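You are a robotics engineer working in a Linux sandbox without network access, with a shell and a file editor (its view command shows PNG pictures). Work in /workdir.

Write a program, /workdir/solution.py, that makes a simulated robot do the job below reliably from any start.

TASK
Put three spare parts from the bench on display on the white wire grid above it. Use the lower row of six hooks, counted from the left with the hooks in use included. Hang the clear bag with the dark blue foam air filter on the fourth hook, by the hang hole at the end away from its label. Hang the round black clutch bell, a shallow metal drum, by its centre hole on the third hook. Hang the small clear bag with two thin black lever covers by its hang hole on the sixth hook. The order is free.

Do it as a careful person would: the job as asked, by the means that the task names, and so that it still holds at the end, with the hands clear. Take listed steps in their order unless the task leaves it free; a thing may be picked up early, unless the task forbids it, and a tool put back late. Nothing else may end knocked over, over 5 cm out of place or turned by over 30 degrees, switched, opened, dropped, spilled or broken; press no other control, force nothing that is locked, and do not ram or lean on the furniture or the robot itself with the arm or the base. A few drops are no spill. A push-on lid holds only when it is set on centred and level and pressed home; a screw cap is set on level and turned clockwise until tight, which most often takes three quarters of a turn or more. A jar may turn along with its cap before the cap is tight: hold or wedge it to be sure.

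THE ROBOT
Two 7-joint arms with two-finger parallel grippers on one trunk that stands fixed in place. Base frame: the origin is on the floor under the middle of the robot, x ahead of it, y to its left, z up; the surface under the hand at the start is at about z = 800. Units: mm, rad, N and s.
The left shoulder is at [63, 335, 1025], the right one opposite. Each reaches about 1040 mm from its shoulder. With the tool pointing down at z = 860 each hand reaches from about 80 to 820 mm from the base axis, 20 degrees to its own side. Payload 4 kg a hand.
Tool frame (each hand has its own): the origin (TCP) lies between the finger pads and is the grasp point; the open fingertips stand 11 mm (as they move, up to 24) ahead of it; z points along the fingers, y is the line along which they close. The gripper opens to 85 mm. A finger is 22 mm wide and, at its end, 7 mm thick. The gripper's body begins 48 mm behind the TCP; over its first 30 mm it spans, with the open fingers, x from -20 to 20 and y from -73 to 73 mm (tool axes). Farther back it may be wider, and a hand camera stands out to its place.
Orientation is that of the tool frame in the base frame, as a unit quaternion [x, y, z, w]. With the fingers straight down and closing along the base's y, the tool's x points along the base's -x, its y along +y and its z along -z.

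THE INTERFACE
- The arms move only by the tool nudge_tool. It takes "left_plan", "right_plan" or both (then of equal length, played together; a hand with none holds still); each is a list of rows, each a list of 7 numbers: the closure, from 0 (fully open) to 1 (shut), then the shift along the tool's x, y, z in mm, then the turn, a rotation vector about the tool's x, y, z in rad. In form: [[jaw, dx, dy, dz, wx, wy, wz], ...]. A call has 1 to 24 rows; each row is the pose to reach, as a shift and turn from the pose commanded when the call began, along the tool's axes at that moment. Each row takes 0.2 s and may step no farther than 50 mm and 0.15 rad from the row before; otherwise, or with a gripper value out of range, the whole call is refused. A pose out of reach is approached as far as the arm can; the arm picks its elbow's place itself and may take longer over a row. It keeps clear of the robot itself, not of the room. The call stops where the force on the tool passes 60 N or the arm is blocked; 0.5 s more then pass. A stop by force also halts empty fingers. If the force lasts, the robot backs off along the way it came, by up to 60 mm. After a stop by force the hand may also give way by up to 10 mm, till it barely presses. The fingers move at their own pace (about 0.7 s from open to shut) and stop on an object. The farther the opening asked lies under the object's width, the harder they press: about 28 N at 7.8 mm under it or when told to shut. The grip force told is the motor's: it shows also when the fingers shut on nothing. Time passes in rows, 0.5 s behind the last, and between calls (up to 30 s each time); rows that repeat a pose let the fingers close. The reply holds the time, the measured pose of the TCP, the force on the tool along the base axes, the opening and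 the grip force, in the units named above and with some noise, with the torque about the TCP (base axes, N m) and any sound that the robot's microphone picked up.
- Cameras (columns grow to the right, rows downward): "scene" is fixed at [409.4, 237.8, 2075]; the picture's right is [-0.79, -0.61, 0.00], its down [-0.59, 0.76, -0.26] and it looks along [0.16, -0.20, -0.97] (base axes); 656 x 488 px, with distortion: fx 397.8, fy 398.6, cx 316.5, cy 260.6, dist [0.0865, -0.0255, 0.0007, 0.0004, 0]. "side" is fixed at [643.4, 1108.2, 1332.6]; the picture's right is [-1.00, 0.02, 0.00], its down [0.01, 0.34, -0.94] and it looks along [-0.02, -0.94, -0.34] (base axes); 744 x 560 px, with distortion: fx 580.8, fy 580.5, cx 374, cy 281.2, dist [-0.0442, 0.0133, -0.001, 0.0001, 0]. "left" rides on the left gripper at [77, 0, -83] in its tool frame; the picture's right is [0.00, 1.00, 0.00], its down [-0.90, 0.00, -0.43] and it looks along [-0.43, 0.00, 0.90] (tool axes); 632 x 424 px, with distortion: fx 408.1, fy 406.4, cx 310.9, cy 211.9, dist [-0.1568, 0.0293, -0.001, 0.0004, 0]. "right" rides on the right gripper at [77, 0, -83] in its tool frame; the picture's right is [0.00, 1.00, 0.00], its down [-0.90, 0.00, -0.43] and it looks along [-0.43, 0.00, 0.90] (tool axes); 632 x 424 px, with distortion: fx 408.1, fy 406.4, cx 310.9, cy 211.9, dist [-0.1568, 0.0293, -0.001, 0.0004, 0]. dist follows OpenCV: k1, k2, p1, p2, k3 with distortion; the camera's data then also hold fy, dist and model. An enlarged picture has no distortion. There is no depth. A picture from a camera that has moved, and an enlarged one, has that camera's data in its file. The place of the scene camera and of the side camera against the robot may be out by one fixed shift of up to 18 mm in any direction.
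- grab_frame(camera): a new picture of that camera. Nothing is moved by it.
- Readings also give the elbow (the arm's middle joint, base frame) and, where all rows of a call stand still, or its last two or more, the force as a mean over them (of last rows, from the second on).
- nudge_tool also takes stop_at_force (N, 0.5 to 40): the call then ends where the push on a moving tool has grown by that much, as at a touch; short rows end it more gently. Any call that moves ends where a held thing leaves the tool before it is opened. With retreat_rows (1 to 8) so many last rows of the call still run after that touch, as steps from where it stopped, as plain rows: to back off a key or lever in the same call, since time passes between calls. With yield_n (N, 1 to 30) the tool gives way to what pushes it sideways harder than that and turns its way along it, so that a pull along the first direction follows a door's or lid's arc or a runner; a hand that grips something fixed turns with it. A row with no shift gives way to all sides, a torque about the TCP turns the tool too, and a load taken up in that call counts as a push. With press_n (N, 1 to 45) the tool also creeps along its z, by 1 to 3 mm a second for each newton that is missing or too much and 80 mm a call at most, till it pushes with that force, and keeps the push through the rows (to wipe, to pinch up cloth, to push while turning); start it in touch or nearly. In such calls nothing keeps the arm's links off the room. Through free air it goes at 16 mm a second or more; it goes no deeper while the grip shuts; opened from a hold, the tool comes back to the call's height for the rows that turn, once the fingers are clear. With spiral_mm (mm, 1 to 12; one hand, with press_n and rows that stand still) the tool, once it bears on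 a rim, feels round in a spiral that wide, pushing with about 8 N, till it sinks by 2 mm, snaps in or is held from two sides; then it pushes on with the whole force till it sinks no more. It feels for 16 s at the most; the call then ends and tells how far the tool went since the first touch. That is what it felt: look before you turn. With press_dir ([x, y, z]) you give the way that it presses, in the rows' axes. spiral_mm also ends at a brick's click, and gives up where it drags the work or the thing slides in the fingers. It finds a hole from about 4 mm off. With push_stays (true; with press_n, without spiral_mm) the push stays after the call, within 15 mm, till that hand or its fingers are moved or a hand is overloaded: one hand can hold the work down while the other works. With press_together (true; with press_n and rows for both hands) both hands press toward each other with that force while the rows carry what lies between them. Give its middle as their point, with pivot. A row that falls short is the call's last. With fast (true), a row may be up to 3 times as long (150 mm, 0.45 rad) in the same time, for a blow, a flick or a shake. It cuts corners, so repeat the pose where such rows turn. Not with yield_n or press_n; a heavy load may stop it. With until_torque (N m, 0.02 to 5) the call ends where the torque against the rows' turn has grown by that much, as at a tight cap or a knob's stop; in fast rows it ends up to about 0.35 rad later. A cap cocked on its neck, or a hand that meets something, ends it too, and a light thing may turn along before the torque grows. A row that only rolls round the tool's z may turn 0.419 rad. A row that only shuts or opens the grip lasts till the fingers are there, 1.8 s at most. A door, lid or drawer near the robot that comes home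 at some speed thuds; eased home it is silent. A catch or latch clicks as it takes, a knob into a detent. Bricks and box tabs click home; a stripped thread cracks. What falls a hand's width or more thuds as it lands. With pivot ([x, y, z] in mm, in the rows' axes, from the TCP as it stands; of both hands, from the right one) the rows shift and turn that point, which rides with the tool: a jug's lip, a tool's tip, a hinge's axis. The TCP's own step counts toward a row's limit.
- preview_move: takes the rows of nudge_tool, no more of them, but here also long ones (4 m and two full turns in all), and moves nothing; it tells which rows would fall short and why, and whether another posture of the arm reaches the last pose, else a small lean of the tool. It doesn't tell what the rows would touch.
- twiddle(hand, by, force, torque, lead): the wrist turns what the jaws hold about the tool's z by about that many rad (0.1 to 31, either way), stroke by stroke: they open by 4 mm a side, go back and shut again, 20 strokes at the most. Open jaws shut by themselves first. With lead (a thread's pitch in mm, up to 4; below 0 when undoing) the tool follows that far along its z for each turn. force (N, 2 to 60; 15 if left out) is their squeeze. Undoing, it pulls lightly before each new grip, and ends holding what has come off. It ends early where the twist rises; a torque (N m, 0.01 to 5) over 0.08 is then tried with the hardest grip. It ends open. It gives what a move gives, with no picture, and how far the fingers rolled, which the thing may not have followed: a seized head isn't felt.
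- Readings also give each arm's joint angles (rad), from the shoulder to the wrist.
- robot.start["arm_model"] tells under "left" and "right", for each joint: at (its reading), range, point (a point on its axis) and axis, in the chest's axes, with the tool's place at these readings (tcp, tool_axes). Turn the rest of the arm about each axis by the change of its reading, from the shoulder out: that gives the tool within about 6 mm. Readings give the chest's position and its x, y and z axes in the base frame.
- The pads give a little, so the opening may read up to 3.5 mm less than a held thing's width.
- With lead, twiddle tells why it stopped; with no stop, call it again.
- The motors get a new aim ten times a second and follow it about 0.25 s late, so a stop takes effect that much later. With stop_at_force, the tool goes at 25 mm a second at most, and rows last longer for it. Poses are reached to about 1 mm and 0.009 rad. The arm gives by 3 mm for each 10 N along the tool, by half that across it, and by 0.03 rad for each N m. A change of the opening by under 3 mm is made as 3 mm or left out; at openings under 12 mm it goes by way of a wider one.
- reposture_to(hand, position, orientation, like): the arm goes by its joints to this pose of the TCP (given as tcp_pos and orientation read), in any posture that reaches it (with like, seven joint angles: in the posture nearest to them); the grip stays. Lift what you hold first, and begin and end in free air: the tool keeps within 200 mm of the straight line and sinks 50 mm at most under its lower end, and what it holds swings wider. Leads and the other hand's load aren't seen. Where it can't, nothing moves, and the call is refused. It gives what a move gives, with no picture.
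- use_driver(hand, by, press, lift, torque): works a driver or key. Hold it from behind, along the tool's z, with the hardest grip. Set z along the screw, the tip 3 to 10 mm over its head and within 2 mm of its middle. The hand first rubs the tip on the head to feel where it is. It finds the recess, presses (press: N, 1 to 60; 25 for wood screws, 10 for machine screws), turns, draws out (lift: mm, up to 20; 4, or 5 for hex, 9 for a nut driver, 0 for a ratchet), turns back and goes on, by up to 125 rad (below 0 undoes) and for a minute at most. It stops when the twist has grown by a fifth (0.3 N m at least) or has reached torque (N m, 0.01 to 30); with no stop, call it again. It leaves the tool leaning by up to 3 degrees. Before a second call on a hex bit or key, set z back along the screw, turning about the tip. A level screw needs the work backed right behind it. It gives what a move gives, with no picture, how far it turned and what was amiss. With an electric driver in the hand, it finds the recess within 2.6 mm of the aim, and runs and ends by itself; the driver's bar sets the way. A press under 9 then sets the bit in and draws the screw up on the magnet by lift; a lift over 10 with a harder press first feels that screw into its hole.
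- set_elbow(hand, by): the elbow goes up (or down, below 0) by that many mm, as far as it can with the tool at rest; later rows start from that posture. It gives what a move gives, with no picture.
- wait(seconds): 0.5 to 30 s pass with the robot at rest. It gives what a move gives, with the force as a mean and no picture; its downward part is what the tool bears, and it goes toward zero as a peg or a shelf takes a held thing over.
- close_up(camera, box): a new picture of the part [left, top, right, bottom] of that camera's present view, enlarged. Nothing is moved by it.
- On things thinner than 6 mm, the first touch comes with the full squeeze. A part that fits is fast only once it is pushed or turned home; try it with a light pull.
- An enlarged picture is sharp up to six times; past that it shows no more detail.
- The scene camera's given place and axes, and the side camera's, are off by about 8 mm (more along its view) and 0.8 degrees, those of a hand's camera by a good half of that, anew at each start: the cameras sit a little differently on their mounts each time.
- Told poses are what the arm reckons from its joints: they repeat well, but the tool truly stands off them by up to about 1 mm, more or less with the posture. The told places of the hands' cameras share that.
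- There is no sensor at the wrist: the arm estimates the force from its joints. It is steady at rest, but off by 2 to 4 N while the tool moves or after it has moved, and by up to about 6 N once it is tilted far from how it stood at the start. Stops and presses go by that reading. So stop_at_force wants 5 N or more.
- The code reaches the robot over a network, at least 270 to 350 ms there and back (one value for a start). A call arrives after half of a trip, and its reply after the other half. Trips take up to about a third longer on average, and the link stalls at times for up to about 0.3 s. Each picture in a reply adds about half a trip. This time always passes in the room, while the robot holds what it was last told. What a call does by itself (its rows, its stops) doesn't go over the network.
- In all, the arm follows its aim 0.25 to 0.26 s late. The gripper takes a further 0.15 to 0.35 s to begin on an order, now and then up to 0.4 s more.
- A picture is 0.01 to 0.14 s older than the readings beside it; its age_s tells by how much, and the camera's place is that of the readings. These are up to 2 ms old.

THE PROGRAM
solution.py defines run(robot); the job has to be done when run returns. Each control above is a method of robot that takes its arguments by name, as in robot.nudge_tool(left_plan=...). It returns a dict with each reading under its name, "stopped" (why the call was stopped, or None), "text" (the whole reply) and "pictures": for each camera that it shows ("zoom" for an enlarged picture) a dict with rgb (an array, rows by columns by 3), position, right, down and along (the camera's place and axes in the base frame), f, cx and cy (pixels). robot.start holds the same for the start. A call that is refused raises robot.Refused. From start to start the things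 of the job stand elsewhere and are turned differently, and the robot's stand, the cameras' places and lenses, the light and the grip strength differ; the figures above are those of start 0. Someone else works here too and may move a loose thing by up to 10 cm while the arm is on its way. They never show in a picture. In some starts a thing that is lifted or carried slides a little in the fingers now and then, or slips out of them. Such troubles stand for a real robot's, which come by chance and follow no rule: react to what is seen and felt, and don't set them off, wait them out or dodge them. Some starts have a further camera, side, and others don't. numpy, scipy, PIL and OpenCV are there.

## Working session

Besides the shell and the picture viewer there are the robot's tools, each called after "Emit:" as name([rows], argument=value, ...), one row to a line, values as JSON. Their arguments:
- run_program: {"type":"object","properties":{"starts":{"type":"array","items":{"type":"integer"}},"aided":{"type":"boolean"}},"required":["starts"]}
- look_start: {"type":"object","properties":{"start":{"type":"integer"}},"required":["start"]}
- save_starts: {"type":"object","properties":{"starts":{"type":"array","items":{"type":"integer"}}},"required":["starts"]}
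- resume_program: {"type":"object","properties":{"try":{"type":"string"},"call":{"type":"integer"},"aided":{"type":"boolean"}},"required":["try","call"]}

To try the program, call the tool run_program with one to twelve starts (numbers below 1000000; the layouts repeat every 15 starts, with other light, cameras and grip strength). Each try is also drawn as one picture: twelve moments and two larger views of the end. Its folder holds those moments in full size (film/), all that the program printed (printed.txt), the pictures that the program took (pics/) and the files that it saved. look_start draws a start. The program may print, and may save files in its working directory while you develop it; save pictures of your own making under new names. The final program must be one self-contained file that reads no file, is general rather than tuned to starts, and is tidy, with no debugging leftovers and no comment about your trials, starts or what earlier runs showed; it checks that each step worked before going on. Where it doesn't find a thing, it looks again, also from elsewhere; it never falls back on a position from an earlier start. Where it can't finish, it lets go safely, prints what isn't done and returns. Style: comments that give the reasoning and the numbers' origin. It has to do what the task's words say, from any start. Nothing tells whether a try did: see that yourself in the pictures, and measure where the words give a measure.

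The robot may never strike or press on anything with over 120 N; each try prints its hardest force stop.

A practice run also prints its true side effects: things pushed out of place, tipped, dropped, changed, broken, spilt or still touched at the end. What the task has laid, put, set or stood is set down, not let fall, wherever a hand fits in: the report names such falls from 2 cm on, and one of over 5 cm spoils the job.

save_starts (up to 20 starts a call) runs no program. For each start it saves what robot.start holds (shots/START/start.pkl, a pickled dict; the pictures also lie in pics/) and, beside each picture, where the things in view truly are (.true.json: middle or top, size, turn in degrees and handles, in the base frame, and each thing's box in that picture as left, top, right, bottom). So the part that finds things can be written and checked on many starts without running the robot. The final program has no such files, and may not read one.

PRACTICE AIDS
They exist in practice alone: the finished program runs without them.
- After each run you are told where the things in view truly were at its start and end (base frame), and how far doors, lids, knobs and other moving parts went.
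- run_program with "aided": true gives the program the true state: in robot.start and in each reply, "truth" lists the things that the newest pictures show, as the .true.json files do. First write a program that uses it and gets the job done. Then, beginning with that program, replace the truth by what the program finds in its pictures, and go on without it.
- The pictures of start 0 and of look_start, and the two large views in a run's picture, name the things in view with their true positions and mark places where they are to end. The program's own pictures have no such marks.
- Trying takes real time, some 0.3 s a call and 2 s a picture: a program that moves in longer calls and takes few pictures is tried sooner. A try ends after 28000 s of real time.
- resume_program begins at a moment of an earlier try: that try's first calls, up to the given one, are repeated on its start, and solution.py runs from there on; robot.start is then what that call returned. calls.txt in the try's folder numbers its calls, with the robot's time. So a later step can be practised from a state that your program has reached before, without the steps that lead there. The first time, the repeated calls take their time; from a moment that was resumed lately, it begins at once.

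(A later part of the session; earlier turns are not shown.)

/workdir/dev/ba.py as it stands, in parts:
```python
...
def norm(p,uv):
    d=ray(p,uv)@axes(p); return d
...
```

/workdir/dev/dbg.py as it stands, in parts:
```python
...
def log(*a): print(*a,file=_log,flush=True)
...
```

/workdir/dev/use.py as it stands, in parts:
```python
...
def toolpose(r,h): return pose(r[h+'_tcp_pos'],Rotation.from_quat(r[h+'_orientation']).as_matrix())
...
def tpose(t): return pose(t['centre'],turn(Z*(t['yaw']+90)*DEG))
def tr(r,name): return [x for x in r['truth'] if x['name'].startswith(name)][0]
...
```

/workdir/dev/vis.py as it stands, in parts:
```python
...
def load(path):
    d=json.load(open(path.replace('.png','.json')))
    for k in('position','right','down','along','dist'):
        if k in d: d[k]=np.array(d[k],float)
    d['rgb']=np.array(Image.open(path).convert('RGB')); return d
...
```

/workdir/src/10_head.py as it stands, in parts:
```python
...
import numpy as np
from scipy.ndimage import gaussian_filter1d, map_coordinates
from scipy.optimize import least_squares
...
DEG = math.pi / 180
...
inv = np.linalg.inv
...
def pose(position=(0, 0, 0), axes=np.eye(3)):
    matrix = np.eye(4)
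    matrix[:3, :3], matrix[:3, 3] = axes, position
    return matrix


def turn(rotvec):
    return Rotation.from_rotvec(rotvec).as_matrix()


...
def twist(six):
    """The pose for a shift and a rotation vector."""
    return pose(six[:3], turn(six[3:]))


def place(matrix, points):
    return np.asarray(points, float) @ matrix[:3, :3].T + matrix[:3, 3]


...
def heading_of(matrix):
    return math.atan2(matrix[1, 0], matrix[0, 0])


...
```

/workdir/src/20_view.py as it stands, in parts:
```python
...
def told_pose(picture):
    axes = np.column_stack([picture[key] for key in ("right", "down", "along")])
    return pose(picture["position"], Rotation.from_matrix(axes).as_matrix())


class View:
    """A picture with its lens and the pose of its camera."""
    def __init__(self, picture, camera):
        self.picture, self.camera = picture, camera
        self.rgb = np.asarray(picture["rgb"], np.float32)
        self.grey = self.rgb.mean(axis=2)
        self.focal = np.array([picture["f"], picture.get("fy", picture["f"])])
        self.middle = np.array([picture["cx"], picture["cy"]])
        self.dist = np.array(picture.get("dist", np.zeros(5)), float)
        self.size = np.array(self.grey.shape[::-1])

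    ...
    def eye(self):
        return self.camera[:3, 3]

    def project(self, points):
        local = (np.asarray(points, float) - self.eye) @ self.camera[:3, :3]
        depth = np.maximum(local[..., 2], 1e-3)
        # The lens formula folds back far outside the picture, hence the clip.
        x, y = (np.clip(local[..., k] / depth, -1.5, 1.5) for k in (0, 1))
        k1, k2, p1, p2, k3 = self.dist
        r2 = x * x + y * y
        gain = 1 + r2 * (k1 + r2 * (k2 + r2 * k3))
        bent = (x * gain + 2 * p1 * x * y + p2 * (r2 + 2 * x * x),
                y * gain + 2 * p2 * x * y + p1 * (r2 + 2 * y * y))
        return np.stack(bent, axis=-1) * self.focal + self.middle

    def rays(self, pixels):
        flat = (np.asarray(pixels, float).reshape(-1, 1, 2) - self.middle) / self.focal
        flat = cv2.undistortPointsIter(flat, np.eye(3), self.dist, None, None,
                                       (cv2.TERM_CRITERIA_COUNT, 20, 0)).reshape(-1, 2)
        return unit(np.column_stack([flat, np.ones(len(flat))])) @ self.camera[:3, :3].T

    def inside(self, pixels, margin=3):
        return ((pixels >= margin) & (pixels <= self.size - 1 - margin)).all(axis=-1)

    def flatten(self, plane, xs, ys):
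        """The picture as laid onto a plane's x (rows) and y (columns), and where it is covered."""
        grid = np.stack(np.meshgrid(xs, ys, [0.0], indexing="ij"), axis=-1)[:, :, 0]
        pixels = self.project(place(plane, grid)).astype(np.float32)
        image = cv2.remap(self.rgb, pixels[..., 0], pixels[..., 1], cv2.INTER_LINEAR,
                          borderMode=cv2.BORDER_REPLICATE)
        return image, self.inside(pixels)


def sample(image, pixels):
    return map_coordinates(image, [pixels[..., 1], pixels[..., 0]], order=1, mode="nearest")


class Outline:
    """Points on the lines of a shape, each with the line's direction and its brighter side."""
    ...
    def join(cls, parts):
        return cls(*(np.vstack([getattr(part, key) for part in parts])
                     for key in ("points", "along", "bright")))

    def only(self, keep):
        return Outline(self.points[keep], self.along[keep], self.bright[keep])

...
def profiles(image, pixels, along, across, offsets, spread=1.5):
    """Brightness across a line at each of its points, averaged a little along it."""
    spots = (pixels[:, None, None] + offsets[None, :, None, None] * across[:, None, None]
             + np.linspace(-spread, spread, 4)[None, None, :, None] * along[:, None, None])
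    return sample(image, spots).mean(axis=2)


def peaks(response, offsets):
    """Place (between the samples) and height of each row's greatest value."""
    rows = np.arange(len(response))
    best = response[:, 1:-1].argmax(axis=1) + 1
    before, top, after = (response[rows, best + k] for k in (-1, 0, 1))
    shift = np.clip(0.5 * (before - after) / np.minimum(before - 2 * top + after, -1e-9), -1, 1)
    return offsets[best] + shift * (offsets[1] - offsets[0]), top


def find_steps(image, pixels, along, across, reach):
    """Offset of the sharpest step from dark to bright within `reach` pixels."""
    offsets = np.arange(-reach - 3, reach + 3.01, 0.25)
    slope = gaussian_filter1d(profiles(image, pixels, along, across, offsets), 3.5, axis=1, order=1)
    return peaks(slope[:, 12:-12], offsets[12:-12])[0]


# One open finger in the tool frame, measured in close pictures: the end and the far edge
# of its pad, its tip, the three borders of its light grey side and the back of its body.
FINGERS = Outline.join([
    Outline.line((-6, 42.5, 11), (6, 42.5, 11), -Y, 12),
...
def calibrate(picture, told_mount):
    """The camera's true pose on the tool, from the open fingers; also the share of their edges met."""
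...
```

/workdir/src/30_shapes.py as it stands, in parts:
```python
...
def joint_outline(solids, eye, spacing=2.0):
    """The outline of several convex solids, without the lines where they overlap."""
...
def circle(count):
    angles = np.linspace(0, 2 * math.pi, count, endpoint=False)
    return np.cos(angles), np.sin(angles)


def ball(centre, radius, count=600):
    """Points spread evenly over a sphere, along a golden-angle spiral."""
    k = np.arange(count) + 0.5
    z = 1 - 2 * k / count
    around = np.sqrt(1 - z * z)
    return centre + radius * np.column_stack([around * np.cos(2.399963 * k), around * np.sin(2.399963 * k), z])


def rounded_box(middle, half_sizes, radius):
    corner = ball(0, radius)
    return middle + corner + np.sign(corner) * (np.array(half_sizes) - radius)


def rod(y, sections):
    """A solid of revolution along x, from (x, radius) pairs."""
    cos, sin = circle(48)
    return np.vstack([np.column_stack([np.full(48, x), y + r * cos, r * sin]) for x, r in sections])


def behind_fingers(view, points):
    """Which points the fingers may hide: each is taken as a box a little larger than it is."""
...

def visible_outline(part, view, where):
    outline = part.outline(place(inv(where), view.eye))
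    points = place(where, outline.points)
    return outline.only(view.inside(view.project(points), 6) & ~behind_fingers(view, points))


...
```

```bash
cd /workdir && python3 - <<'E'
s=open('src/30_shapes.py').read()
a=s.index('def visible_outline')
s=s[:a]+'''class Shape:
    """Something of known form that is darker than what lies round it."""

    solids = []
    either_way = False      # whether its borders may be the brighter side, too

    def outline(self, eye):
        return joint_outline(self.solids, eye)

    def shade(self, view, blur):
        """The logarithm evens out shadows and exposure."""
        return cv2.GaussianBlur(np.log(view.warm + 25), (0, 0), blur)

    def visible(self, view, where):
        outline = self.outline(place(inv(where), view.eye))
        points = place(where, outline.points)
        return outline.only(view.inside(view.project(points), 6) & ~behind_fingers(view, points))

    def best_shift(self, views, where, shifts, depth):
        """Of the given twists of `where`, the one with most contrast `depth` mm either side of the outline."""
        score, turns = np.zeros(len(shifts)), turn(shifts[:, 3:])
        for view in views:
            outline = self.visible(view, where)
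            outline = outline.only(slice(None, None, 1 + len(outline.points) // 70))
            shade = self.shade(view, max(0.4 * depth * view.scale_at(where[:3, 3]), 0.7))
            outer, inner = (
                sample(shade, view.project(place(where, np.einsum(
                    "kij,nj->kni", turns, outline.points + side * outline.bright) + shifts[:, None, :3])))
                for side in (depth, -depth))
            score += capped(outer - inner).sum(axis=1) / max(len(outline.points), 1)
        return where @ twist(shifts[score.argmax()])

    def fit(self, views, guess, spread, reaches=(8, 5, 3, 2)):
        """Pull the outline onto the edges in the views, looking `reaches` pixels far in turn.

        `spread` tells how far each of the six degrees of freedom may be from the guess.
        Returns the pose and the share of the outline that lies on an edge.
        """
        spread, offset = np.asarray(spread, float), np.zeros(6)
        for reach in reaches:
            where, matches = guess @ twist(offset), []
            for view in views:
                outline = self.visible(view, where)
                if len(outline.points) < 20:
                    return guess, 0.0
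                pixels, along, across = outline.seen(view, where)
                steps = find_steps(view.warm, pixels, along, across, reach, self.either_way)
                matches.append((view, outline.points, pixels + across * steps[:, None], across))

            def misfit(six):
                moved = guess @ twist(six)
                return np.concatenate([((view.project(place(moved, points)) - found) * across).sum(axis=1)
                                       for view, points, found, across in matches])

            def cost(six):
                # Cauchy's loss for the edges, since creases and glints in the film give false ones.
                error = misfit(six) / (0.25 * reach)
                return np.r_[np.sign(error) * np.sqrt(np.log1p(error ** 2)), six / spread]

            offset = least_squares(cost, offset, x_scale=[1, 1, 1, 0.01, 0.01, 0.01], max_nfev=25).x
        return guess @ twist(offset), np.mean(np.abs(misfit(offset)) < 0.4 * reaches[-1])


def capped(contrast):
    """With a cap, a whole faint outline counts for more than half of a strong one."""
    return np.clip(contrast, -0.3, 0.4)


def twists(**ranges):
    """All combinations of x, y, z, rx, ry and rz, each given as (lowest, highest, step)."""
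    limits = [ranges.get(name, (0, 0, 1)) for name in ("x", "y", "z", "rx", "ry", "rz")]
    axes = [np.arange(low, high + step / 2, step) for low, high, step in limits]
    return np.stack(np.meshgrid(*axes, indexing="ij"), axis=-1).reshape(-1, 6).astype(float)


'''
open('src/30_shapes.py','w').write(s)
s=open('src/20_view.py').read()
s=s.replace('''        self.grey = self.rgb.mean(axis=2)
''','''        self.grey = self.rgb.mean(axis=2)
        # Red and green alone set the blue foam off best, and serve for the rest as well.
        self.warm = self.rgb[..., :2].mean(axis=2)
''')
s=s.replace('''    def project(self''','''    def scale_at(self, point):
        """Pixels to the mm."""
        return self.focal[0] / np.linalg.norm(point - self.eye)

    def project(self''')
a=s.index('    def rays'); b=s.index('    def inside')
s=s[:a]+s[b:]
a=s.index('    def flatten'); b=s.index('def sample')
s=s[:a]+'''    def flatten(self, image, plane, xs, ys):
        """An image of this view laid onto a plane's x (rows) and y (columns), and where it is covered."""
        grid = np.stack(np.meshgrid(xs, ys, [0.0], indexing="ij"), axis=-1)[:, :, 0]
        pixels = self.project(place(plane, grid)).astype(np.float32)
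        flat = cv2.remap(image, pixels, None, cv2.INTER_LINEAR, borderMode=cv2.BORDER_REPLICATE)
        return flat, self.inside(pixels)


'''+s[b:]
a=s.index('def peaks'); b=s.index('# One open finger')
s=s[:a]+'''def peaks(response, offsets):
    """Place of each row's greatest value, between the samples."""
    rows = np.arange(len(response))
    best = response[:, 1:-1].argmax(axis=1) + 1
    before, top, after = (response[rows, best + k] for k in (-1, 0, 1))
    shift = np.clip(0.5 * (before - after) / np.minimum(before - 2 * top + after, -1e-9), -1, 1)
    return offsets[best] + shift * (offsets[1] - offsets[0])


def find_steps(image, pixels, along, across, reach, either_way=False):
    """Offset of the sharpest step from dark to bright within `reach` pixels."""
    offsets = np.arange(-reach - 3, reach + 3.01, 0.25)
    slope = gaussian_filter1d(profiles(image, pixels, along, across, offsets), 3.5, axis=1, order=1)
    if either_way:
        slope = np.maximum(slope, -0.6 * slope)
    return peaks(slope[:, 12:-12], offsets[12:-12])


'''+s[b:]
open('src/20_view.py','w').write(s)
s=open('src/10_head.py').read()
s=s.replace("import gaussian_filter1d, map_coordinates","import gaussian_filter1d, map_coordinates, maximum_filter")
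open('src/10_head.py','w').write(s)
E
cat > src/40_hooks.py <<'E'
# ------------------------------------------------------------------ the hooks

# A hook as measured in close pictures. Its frame lies in the bend, with x along the level
# wire toward the wall. The stub rises to a small ball at TIP.
WIRE_RADIUS, WIRE_LENGTH = 1.7, 100.0
TIP = np.array([-9.55, 0.0, 9.2])
WIRE = np.vstack([np.linspace(TIP, 0 * X, 28), np.linspace(0 * X, WIRE_LENGTH * X, 201)])
# The six hooks of a row sit on every third 50 mm mesh of the grid.
HOOK_PITCH, HOOKS_IN_ROW = 150.0, 6


def creaminess(view, blur):
    """The hooks are as bright as the wall and the grid, but a little more yellow."""
    red, green, blue = cv2.split(cv2.GaussianBlur(view.rgb, (0, 0), blur) + 1)
    return np.log((red + green) / (2 * blue))


class Hook(Shape):
    solids = [np.vstack([ball(0, WIRE_RADIUS), ball(WIRE_LENGTH * X, WIRE_RADIUS)]),
              np.vstack([ball(0, WIRE_RADIUS), ball(TIP, WIRE_RADIUS)]), ball(TIP, 1.85)]
    # Its borders are mostly darker than the wall, but brighter than the shadows on it.
    either_way = True

    def outline(self, eye):
        """Only the front, so that the stub has its weight against the wire."""
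        outline = joint_outline(self.solids, eye, spacing=0.7)
        return outline.only(outline.points[:, 0] < 25)

    def shade(self, view, blur):
        # The step in creaminess is about 0.04; this brings it to the size of the parts' contrast.
        return -10 * creaminess(view, blur)


def wire_evidence(views, xs, ys, zs):
    """For each height, depth and side, how much a level wire seems to begin there."""
    total, seen = np.zeros((2, len(zs), len(xs), len(ys)), np.float32)
    wire = np.arange(xs[0], xs[-1] + WIRE_LENGTH, xs[1] - xs[0])
    length, aside = len(wire) - len(xs), round(5 / (ys[1] - ys[0]))
    for view in views:
        cream = creaminess(view, 1.0)
        for k, z in enumerate(zs):
            flat, inside = view.flatten(cream, pose(z * Z), wire, ys)
            # A wire is creamier than what lies 5 mm to either side. The cap keeps print from winning.
            ridge = flat - np.maximum(np.roll(flat, aside, axis=1), np.roll(flat, -aside, axis=1))
            sums = np.cumsum(np.clip(ridge, -0.01, 0.025), axis=0)
            whole = inside[:-length] & inside[length:]
            total[k] += whole * (sums[length:] - sums[:-length]) / length
            seen[k] += whole
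    return total / np.maximum(seen, 3)


def find_row(views, free):
    """Rough places of the lower row's bends, from the left, and how clearly the `free` ones show.

    A comb of six teeth is laid over the evidence, so that the hooks in use are counted
    even where their goods hide them. The free hooks cannot be hidden and weigh more.
    """
    xs, ys, zs = np.arange(820, 1100, 8.0), np.arange(-600, 800, 1.5), np.arange(1000, 1280, 2.0)
    evidence = maximum_filter(wire_evidence(views, xs, ys, zs), size=(3, 1, 3))
    pitch = round(HOOK_PITCH / (ys[1] - ys[0]))
    span = pitch * (HOOKS_IN_ROW - 1)
    teeth = np.array([evidence[..., span - n * pitch:len(ys) - n * pitch] for n in range(HOOKS_IN_ROW)])
    weakest = teeth[[number - 1 for number in free]].min(axis=0)
    k, i, j = np.unravel_index((teeth.sum(axis=0) + 3 * weakest).argmax(), weakest.shape)
    return [np.array([xs[i], ys[j + span] - n * HOOK_PITCH, zs[k]]) for n in range(HOOKS_IN_ROW)], weakest[k, i, j]


E
cat > src/45_parts.py <<'E'
# ------------------------------------------------------------------ the parts

BENCH = 800.0


class Part(Shape):
    """A part's frame lies in its middle, z up as it lies on the bench, x toward a bag's hang hole.

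    All sizes were measured in close pictures. The bags keep their shape and their holes
    hardly show, so a bag's pose is read from the dark goods in it.
    """

    name, hook, side = "", 0, ""
    rest = 8.0              # height of the frame above the bench
    rim = 0.0               # height of the outline in the frame
    hole = np.zeros(3)      # middle of the hole
    bore = 1.0              # half its length
    play = 2.0              # half its width, less the wire's radius
    floor = 0.5             # height of what the fingertips come down on
    grasp = 0.0             # x of the grasp
    width = 0.0             # what the opening reads on it
    gape = 85.0             # opening on the way down
    headings = np.arange(0, 180, 4) * DEG

    def rightness(self, view, where):
        """What speaks for this way round, apart from the outline."""
        return 0.0

    def colour_fits(self, colour, bench):
        """Black, against the wood."""
        return colour.max() < 0.75 * bench.max() and colour[2] < 1.6 * colour[0] + 10

    def core(self):
        """Some points well inside the dark area."""
        return np.array([[x, y, 0] for x in range(-28, 29, 4) for y in (-12, 12)])

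    def candidates(self, view, count=3):
        """The poses on the bench at which the picture has most of the outline."""
        step, depth, margin = 2.5, 3.5, 36
        span = 1.1 * (view.eye[2] - BENCH) + margin * step
        middle = view.eye + view.camera[:3, 2] * (view.eye[2] - BENCH) / -view.camera[2, 2]
        xs, ys = (np.arange(middle[k] - span, middle[k] + span, step) for k in (0, 1))
        shade = self.shade(view, max(1.5 * view.scale_at(middle), 0.7))
        flat, inside = view.flatten(shade, pose((BENCH + self.rest + self.rim) * Z), xs, ys)
        outline = self.outline(3000 * Z)
        outline = outline.only(np.linspace(0, len(outline.points) - 1, 44).astype(int))
        rows, columns = np.array(flat.shape) - 2 * margin
        scores = np.zeros((len(self.headings), rows, columns), np.float32)
        for score, heading in zip(scores, self.headings):
            outer, inner = (np.rint((outline.points + side * outline.bright) @ turn(Z * heading).T / step)
                            .astype(int)[:, :2] + margin for side in (depth, -depth))
            for (a, b), (c, d) in zip(outer, inner):
                score += capped(flat[a:a + rows, b:b + columns] - flat[c:c + rows, d:d + columns])
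        best = scores.max(axis=0) * inside[margin:-margin, margin:-margin] / len(outline.points)
        # A whole outline scores 0.4.
        tops = np.argwhere((best == maximum_filter(best, 21)) & (best > 0.2))
        return [pose([xs[i + margin], ys[j + margin], BENCH + self.rest],
                     turn(Z * self.headings[scores[:, i, j].argmax()]))
                for i, j in sorted(tops, key=lambda top: -best[tuple(top)])[:count]]

    def has_colour(self, view, where):
        pixels = view.project(place(where, self.core()))
        colour = np.array([np.median(sample(view.rgb[..., k], pixels)) for k in range(3)])
        return self.colour_fits(colour, np.percentile(view.rgb, 70, axis=(0, 1)))

    def fit_lying(self, view, guess):
        """The pose near the guess, the right way round, and the share of the outline met."""
        results = []
        for half_turn in (0, math.pi)[:min(2, len(self.headings))]:
            where = guess @ pose(axes=turn(Z * half_turn))
            shifts = twists(x=(-6, 6, 1.5), y=(-4.5, 4.5, 1.5), rz=(-3 * DEG, 3 * DEG, 1.5 * DEG))
            where = self.best_shift([view], where, shifts, depth=2.0)
            where, share = self.fit([view], where, [3, 3, 3, 0.02, 0.02, 0.05], (6, 4, 3, 2))
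            results.append((share + self.rightness(view, where), share, where))
        _, share, where = max(results, key=lambda result: result[0])
        return where, share


class Filter(Part):
    name, hook, side = "the air filter", 4, "left"
    solids = [rounded_box([2, 0, 0], [65.9, 39.95, 7.55], 6.7)]
    rest, hole = 8.4, np.array([98.5, 0, 0])
    # As near the middle as leaves the hole, and with it the hook, in the camera's view.
    grasp, width = 28.0, 80.0

    def rightness(self, view, where):
        """The white and blue label lies beyond the foam at the end away from the hole."""
        red, _, blue = cv2.split(view.rgb + 10)
        ends = [view.flatten(np.log(blue / red), where, sign * np.arange(76, 97), np.arange(-38, 39))[0]
                for sign in (-1, 1)]
        return 3 * (np.median(ends[0]) - np.median(ends[1]))

    def colour_fits(self, colour, bench):
        """Dark blue; the blue of the tray has far more green in it."""
        red, green, blue = colour
        return blue > 1.2 * green and green - red < 0.5 * (blue - red)


class Covers(Part):
    name, hook, side = "the lever covers", 6, "right"
    # The covers taper away from the hole, which tells the way round.
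    solids = [rod(y, [(47.5, 8.0), (-42, 6.85), (-44.3, 6.05), (-46.6, 3.7)]) for y in (-12, 12)]
    hole = np.array([60.6, 0, 0])
    width, gape = 40.0, 52.0


class Bell(Part):
    name, hook, side = "the clutch bell", 3, "left"
    rest = rim = 12.0
    # It is held by its hub, with both fingers in the drum: the bore then lies free between them.
    hole, bore, play, floor = np.array([0, 0, -3.0]), 9.0, 4.5, -9.0
    width, gape = 21.3, 42.0
    headings = np.zeros(1)

    def outline(self, eye):
        """The inner border of the rim, where the black inside meets the brighter edge."""
        cos, sin = circle(120)
        outward = np.column_stack([cos, sin, 0 * cos])
        return Outline(42.17 * outward + self.rim * Z, np.cross(Z, outward), outward)


E
cat > /tmp/a.py <<'E'
exec(open('/workdir/dev/use.py').read())
parts=[(Filter(),'air'),(Covers(),'lever'),(Bell(),'clutch')]
for s in range(15):
    st=pickle.load(open(f'shots/{s}/start.pkl','rb'))
    t=json.load(open(glob.glob(f'shots/{s}/pics/*scene*.true.json')[0])); t=t if isinstance(t,list) else t['things']
    for h in('left','right'):
        p=st['pictures'][h]; tool=toolpose(st,h); m,q=calibrate(p,inv(tool)@told_pose(p)); v=View(p,tool@m); v.tool=tool; v.opening=85
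        out=[]
        for P,k in parts:
            T=tpose(tr({'truth':t},k)); t0=time.time(); C=P.candidates(v); t1=time.time()-t0
            o=P.outline(3000*Z); vis=len(P.visible(v,T).points)/len(o.points); r=[]
            for c in C:
                W,q=P.fit_lying(v,c); d=inv(T)@W; good=np.linalg.norm(d[:3,3])<10
                r.append(f"{'OK' if good else 'x'}{q:.2f}{'' if P.has_colour(v,W) else 'c'}"+(f"/{heading_of(d)/DEG:.0f}" if good and k!='clutch' else ''))
            out.append(f'{k[:3]} {vis:.1f} '+' '.join(r))
        print(s,h[0],' | '.join(out))
print(t1)
E
time python3 /tmp/a.py
```

```text
0 l air 1.0 OK0.96/1 x0.59c x0.41c | lev 1.0 OK0.79/-1 x0.70 x0.41 | clu 1.0 OK1.00 x0.35 x0.37
0 r air 0.6 OK0.73/2 x0.64c x0.65c | lev 1.0 OK0.93/-0 x0.39c x0.57c | clu 0.0 
1 l air 1.0 OK0.98/1 x0.53c x0.55c | lev 1.0 OK0.92/-1 x0.47 x0.47 | clu 1.0 OK1.00 OK1.00 OK1.00
1 r air 0.8 OK0.95/1 x0.42c x0.57c | lev 1.0 OK0.95/0 x0.39c x0.50c | clu 0.6 OK1.00
2 l air 1.0 OK0.96/1 x0.61c x0.54c | lev 1.0 OK0.86/1 | clu 1.0 OK1.00 OK1.00 OK1.00
2 r air 1.0 OK0.77/3 x0.50c x0.64c | lev 1.0 OK0.90/1 x0.44c x0.52 | clu 0.0 
3 l air 1.0 OK0.98/0 x0.51c x0.57c | lev 1.0 OK0.93/-0 x0.43 x0.41 | clu 1.0 OK1.00 OK1.00 OK1.00
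3 r air 1.0 OK0.77/-1 x0.60c x0.62c | lev 1.0 OK0.87/0 x0.39c | clu 0.0 
4 l air 1.0 OK0.98/1 x0.55c x0.52c | lev 1.0 OK0.94/0 x0.55 x0.42 | clu 1.0 OK1.00 x0.38 x0.38c
4 r air 1.0 OK0.92/2 x0.56c x0.65c | lev 1.0 OK0.98/0 x0.41c x0.50c | clu 0.0 
5 l air 1.0 OK0.98/1 x0.52c x0.53c | lev 1.0 OK0.90/0 x0.50 x0.43 | clu 1.0 OK1.00 OK1.00 x0.37
5 r air 0.8 OK0.76/3 x0.50c x0.69c | lev 1.0 OK0.96/-0 x0.46 x0.40c | clu 0.0 
6 l air 1.0 OK0.99/1 x0.63c x0.53c | lev 1.0 OK0.93/-0 x0.43 x0.38 | clu 1.0 OK1.00 OK1.00 x0.36
6 r air 1.0 OK0.75/4 x0.54c x0.33c | lev 1.0 OK0.98/0 x0.43 x0.42c | clu 1.0 OK1.00 OK1.00
7 l air 1.0 OK0.98/1 x0.57c x0.54c | lev 1.0 OK0.90/-0 x0.62 x0.54 | clu 1.0 OK1.00 OK1.00 x0.40
7 r air 1.0 OK0.89/3 x0.64c x0.36c | lev 1.0 OK0.94/-0 x0.32 x0.53 | clu 0.0 
8 l air 1.0 OK1.00/1 x0.58c x0.48c | lev 1.0 OK0.93/1 x0.52 x0.37 | clu 1.0 OK1.00 OK1.00 x0.36
8 r air 0.5 OK0.75/2 x0.62c x0.55c | lev 1.0 OK0.89/0 x0.44 x0.41 | clu 0.0 
9 l air 1.0 OK0.89/1 x0.62c x0.51c | lev 1.0 OK0.92/0 x0.48 x0.47c | clu 1.0 OK1.00 OK1.00 OK1.00
9 r air 0.9 OK0.80/3 x0.53c x0.78c | lev 1.0 OK0.92/0 x0.42c x0.57c | clu 1.0 OK1.00
10 l air 1.0 OK0.88/1 x0.56c x0.46c | lev 0.2 x0.41 x0.38 | clu 1.0 OK1.00 OK1.00 OK1.00
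10 r air 0.8 OK0.69/2 x0.50c x0.62c | lev 1.0 OK0.93/0 x0.46c x0.53 | clu 0.0 
11 l air 1.0 OK0.97/1 x0.54c x0.49c | lev 1.0 OK0.78/0 x0.67 x0.41 | clu 1.0 OK1.00 OK1.00 OK1.00
11 r air 0.8 OK0.87/2 x0.55c x0.63c | lev 1.0 OK0.83/0 x0.40c x0.47c | clu 0.0 
12 l air 1.0 OK0.98/1 x0.53c x0.48c | lev 1.0 OK0.88/0 x0.39 x0.35 | clu 1.0 OK1.00 OK1.00 x0.36c
12 r air 0.5 OK0.99/3 x0.62c x0.60c | lev 1.0 OK0.87/-0 x0.39 x0.37c | clu 1.0 OK1.00 OK1.00 OK1.00
13 l air 1.0 OK0.97/1 x0.51c x0.70c | lev 1.0 OK0.90/1 x0.68 x0.42 | clu 1.0 OK1.00 x0.36 x0.43
13 r air 0.9 OK0.81/3 x0.51c x0.62c | lev 1.0 OK0.93/0 x0.39c x0.54c | clu 0.0 
14 l air 1.0 OK0.99/1 x0.58c x0.53c | lev 1.0 OK0.97/-0 x0.38 x0.55c | clu 1.0 OK1.00 x0.40 x0.39
14 r air 0.9 OK0.80/2 x0.53c x0.69c | lev 1.0 OK0.99/0 x0.37 | clu 0.0 
0.019680023193359375
real	0m40.287s
user	0m37.616s
sys	0m2.835s
```

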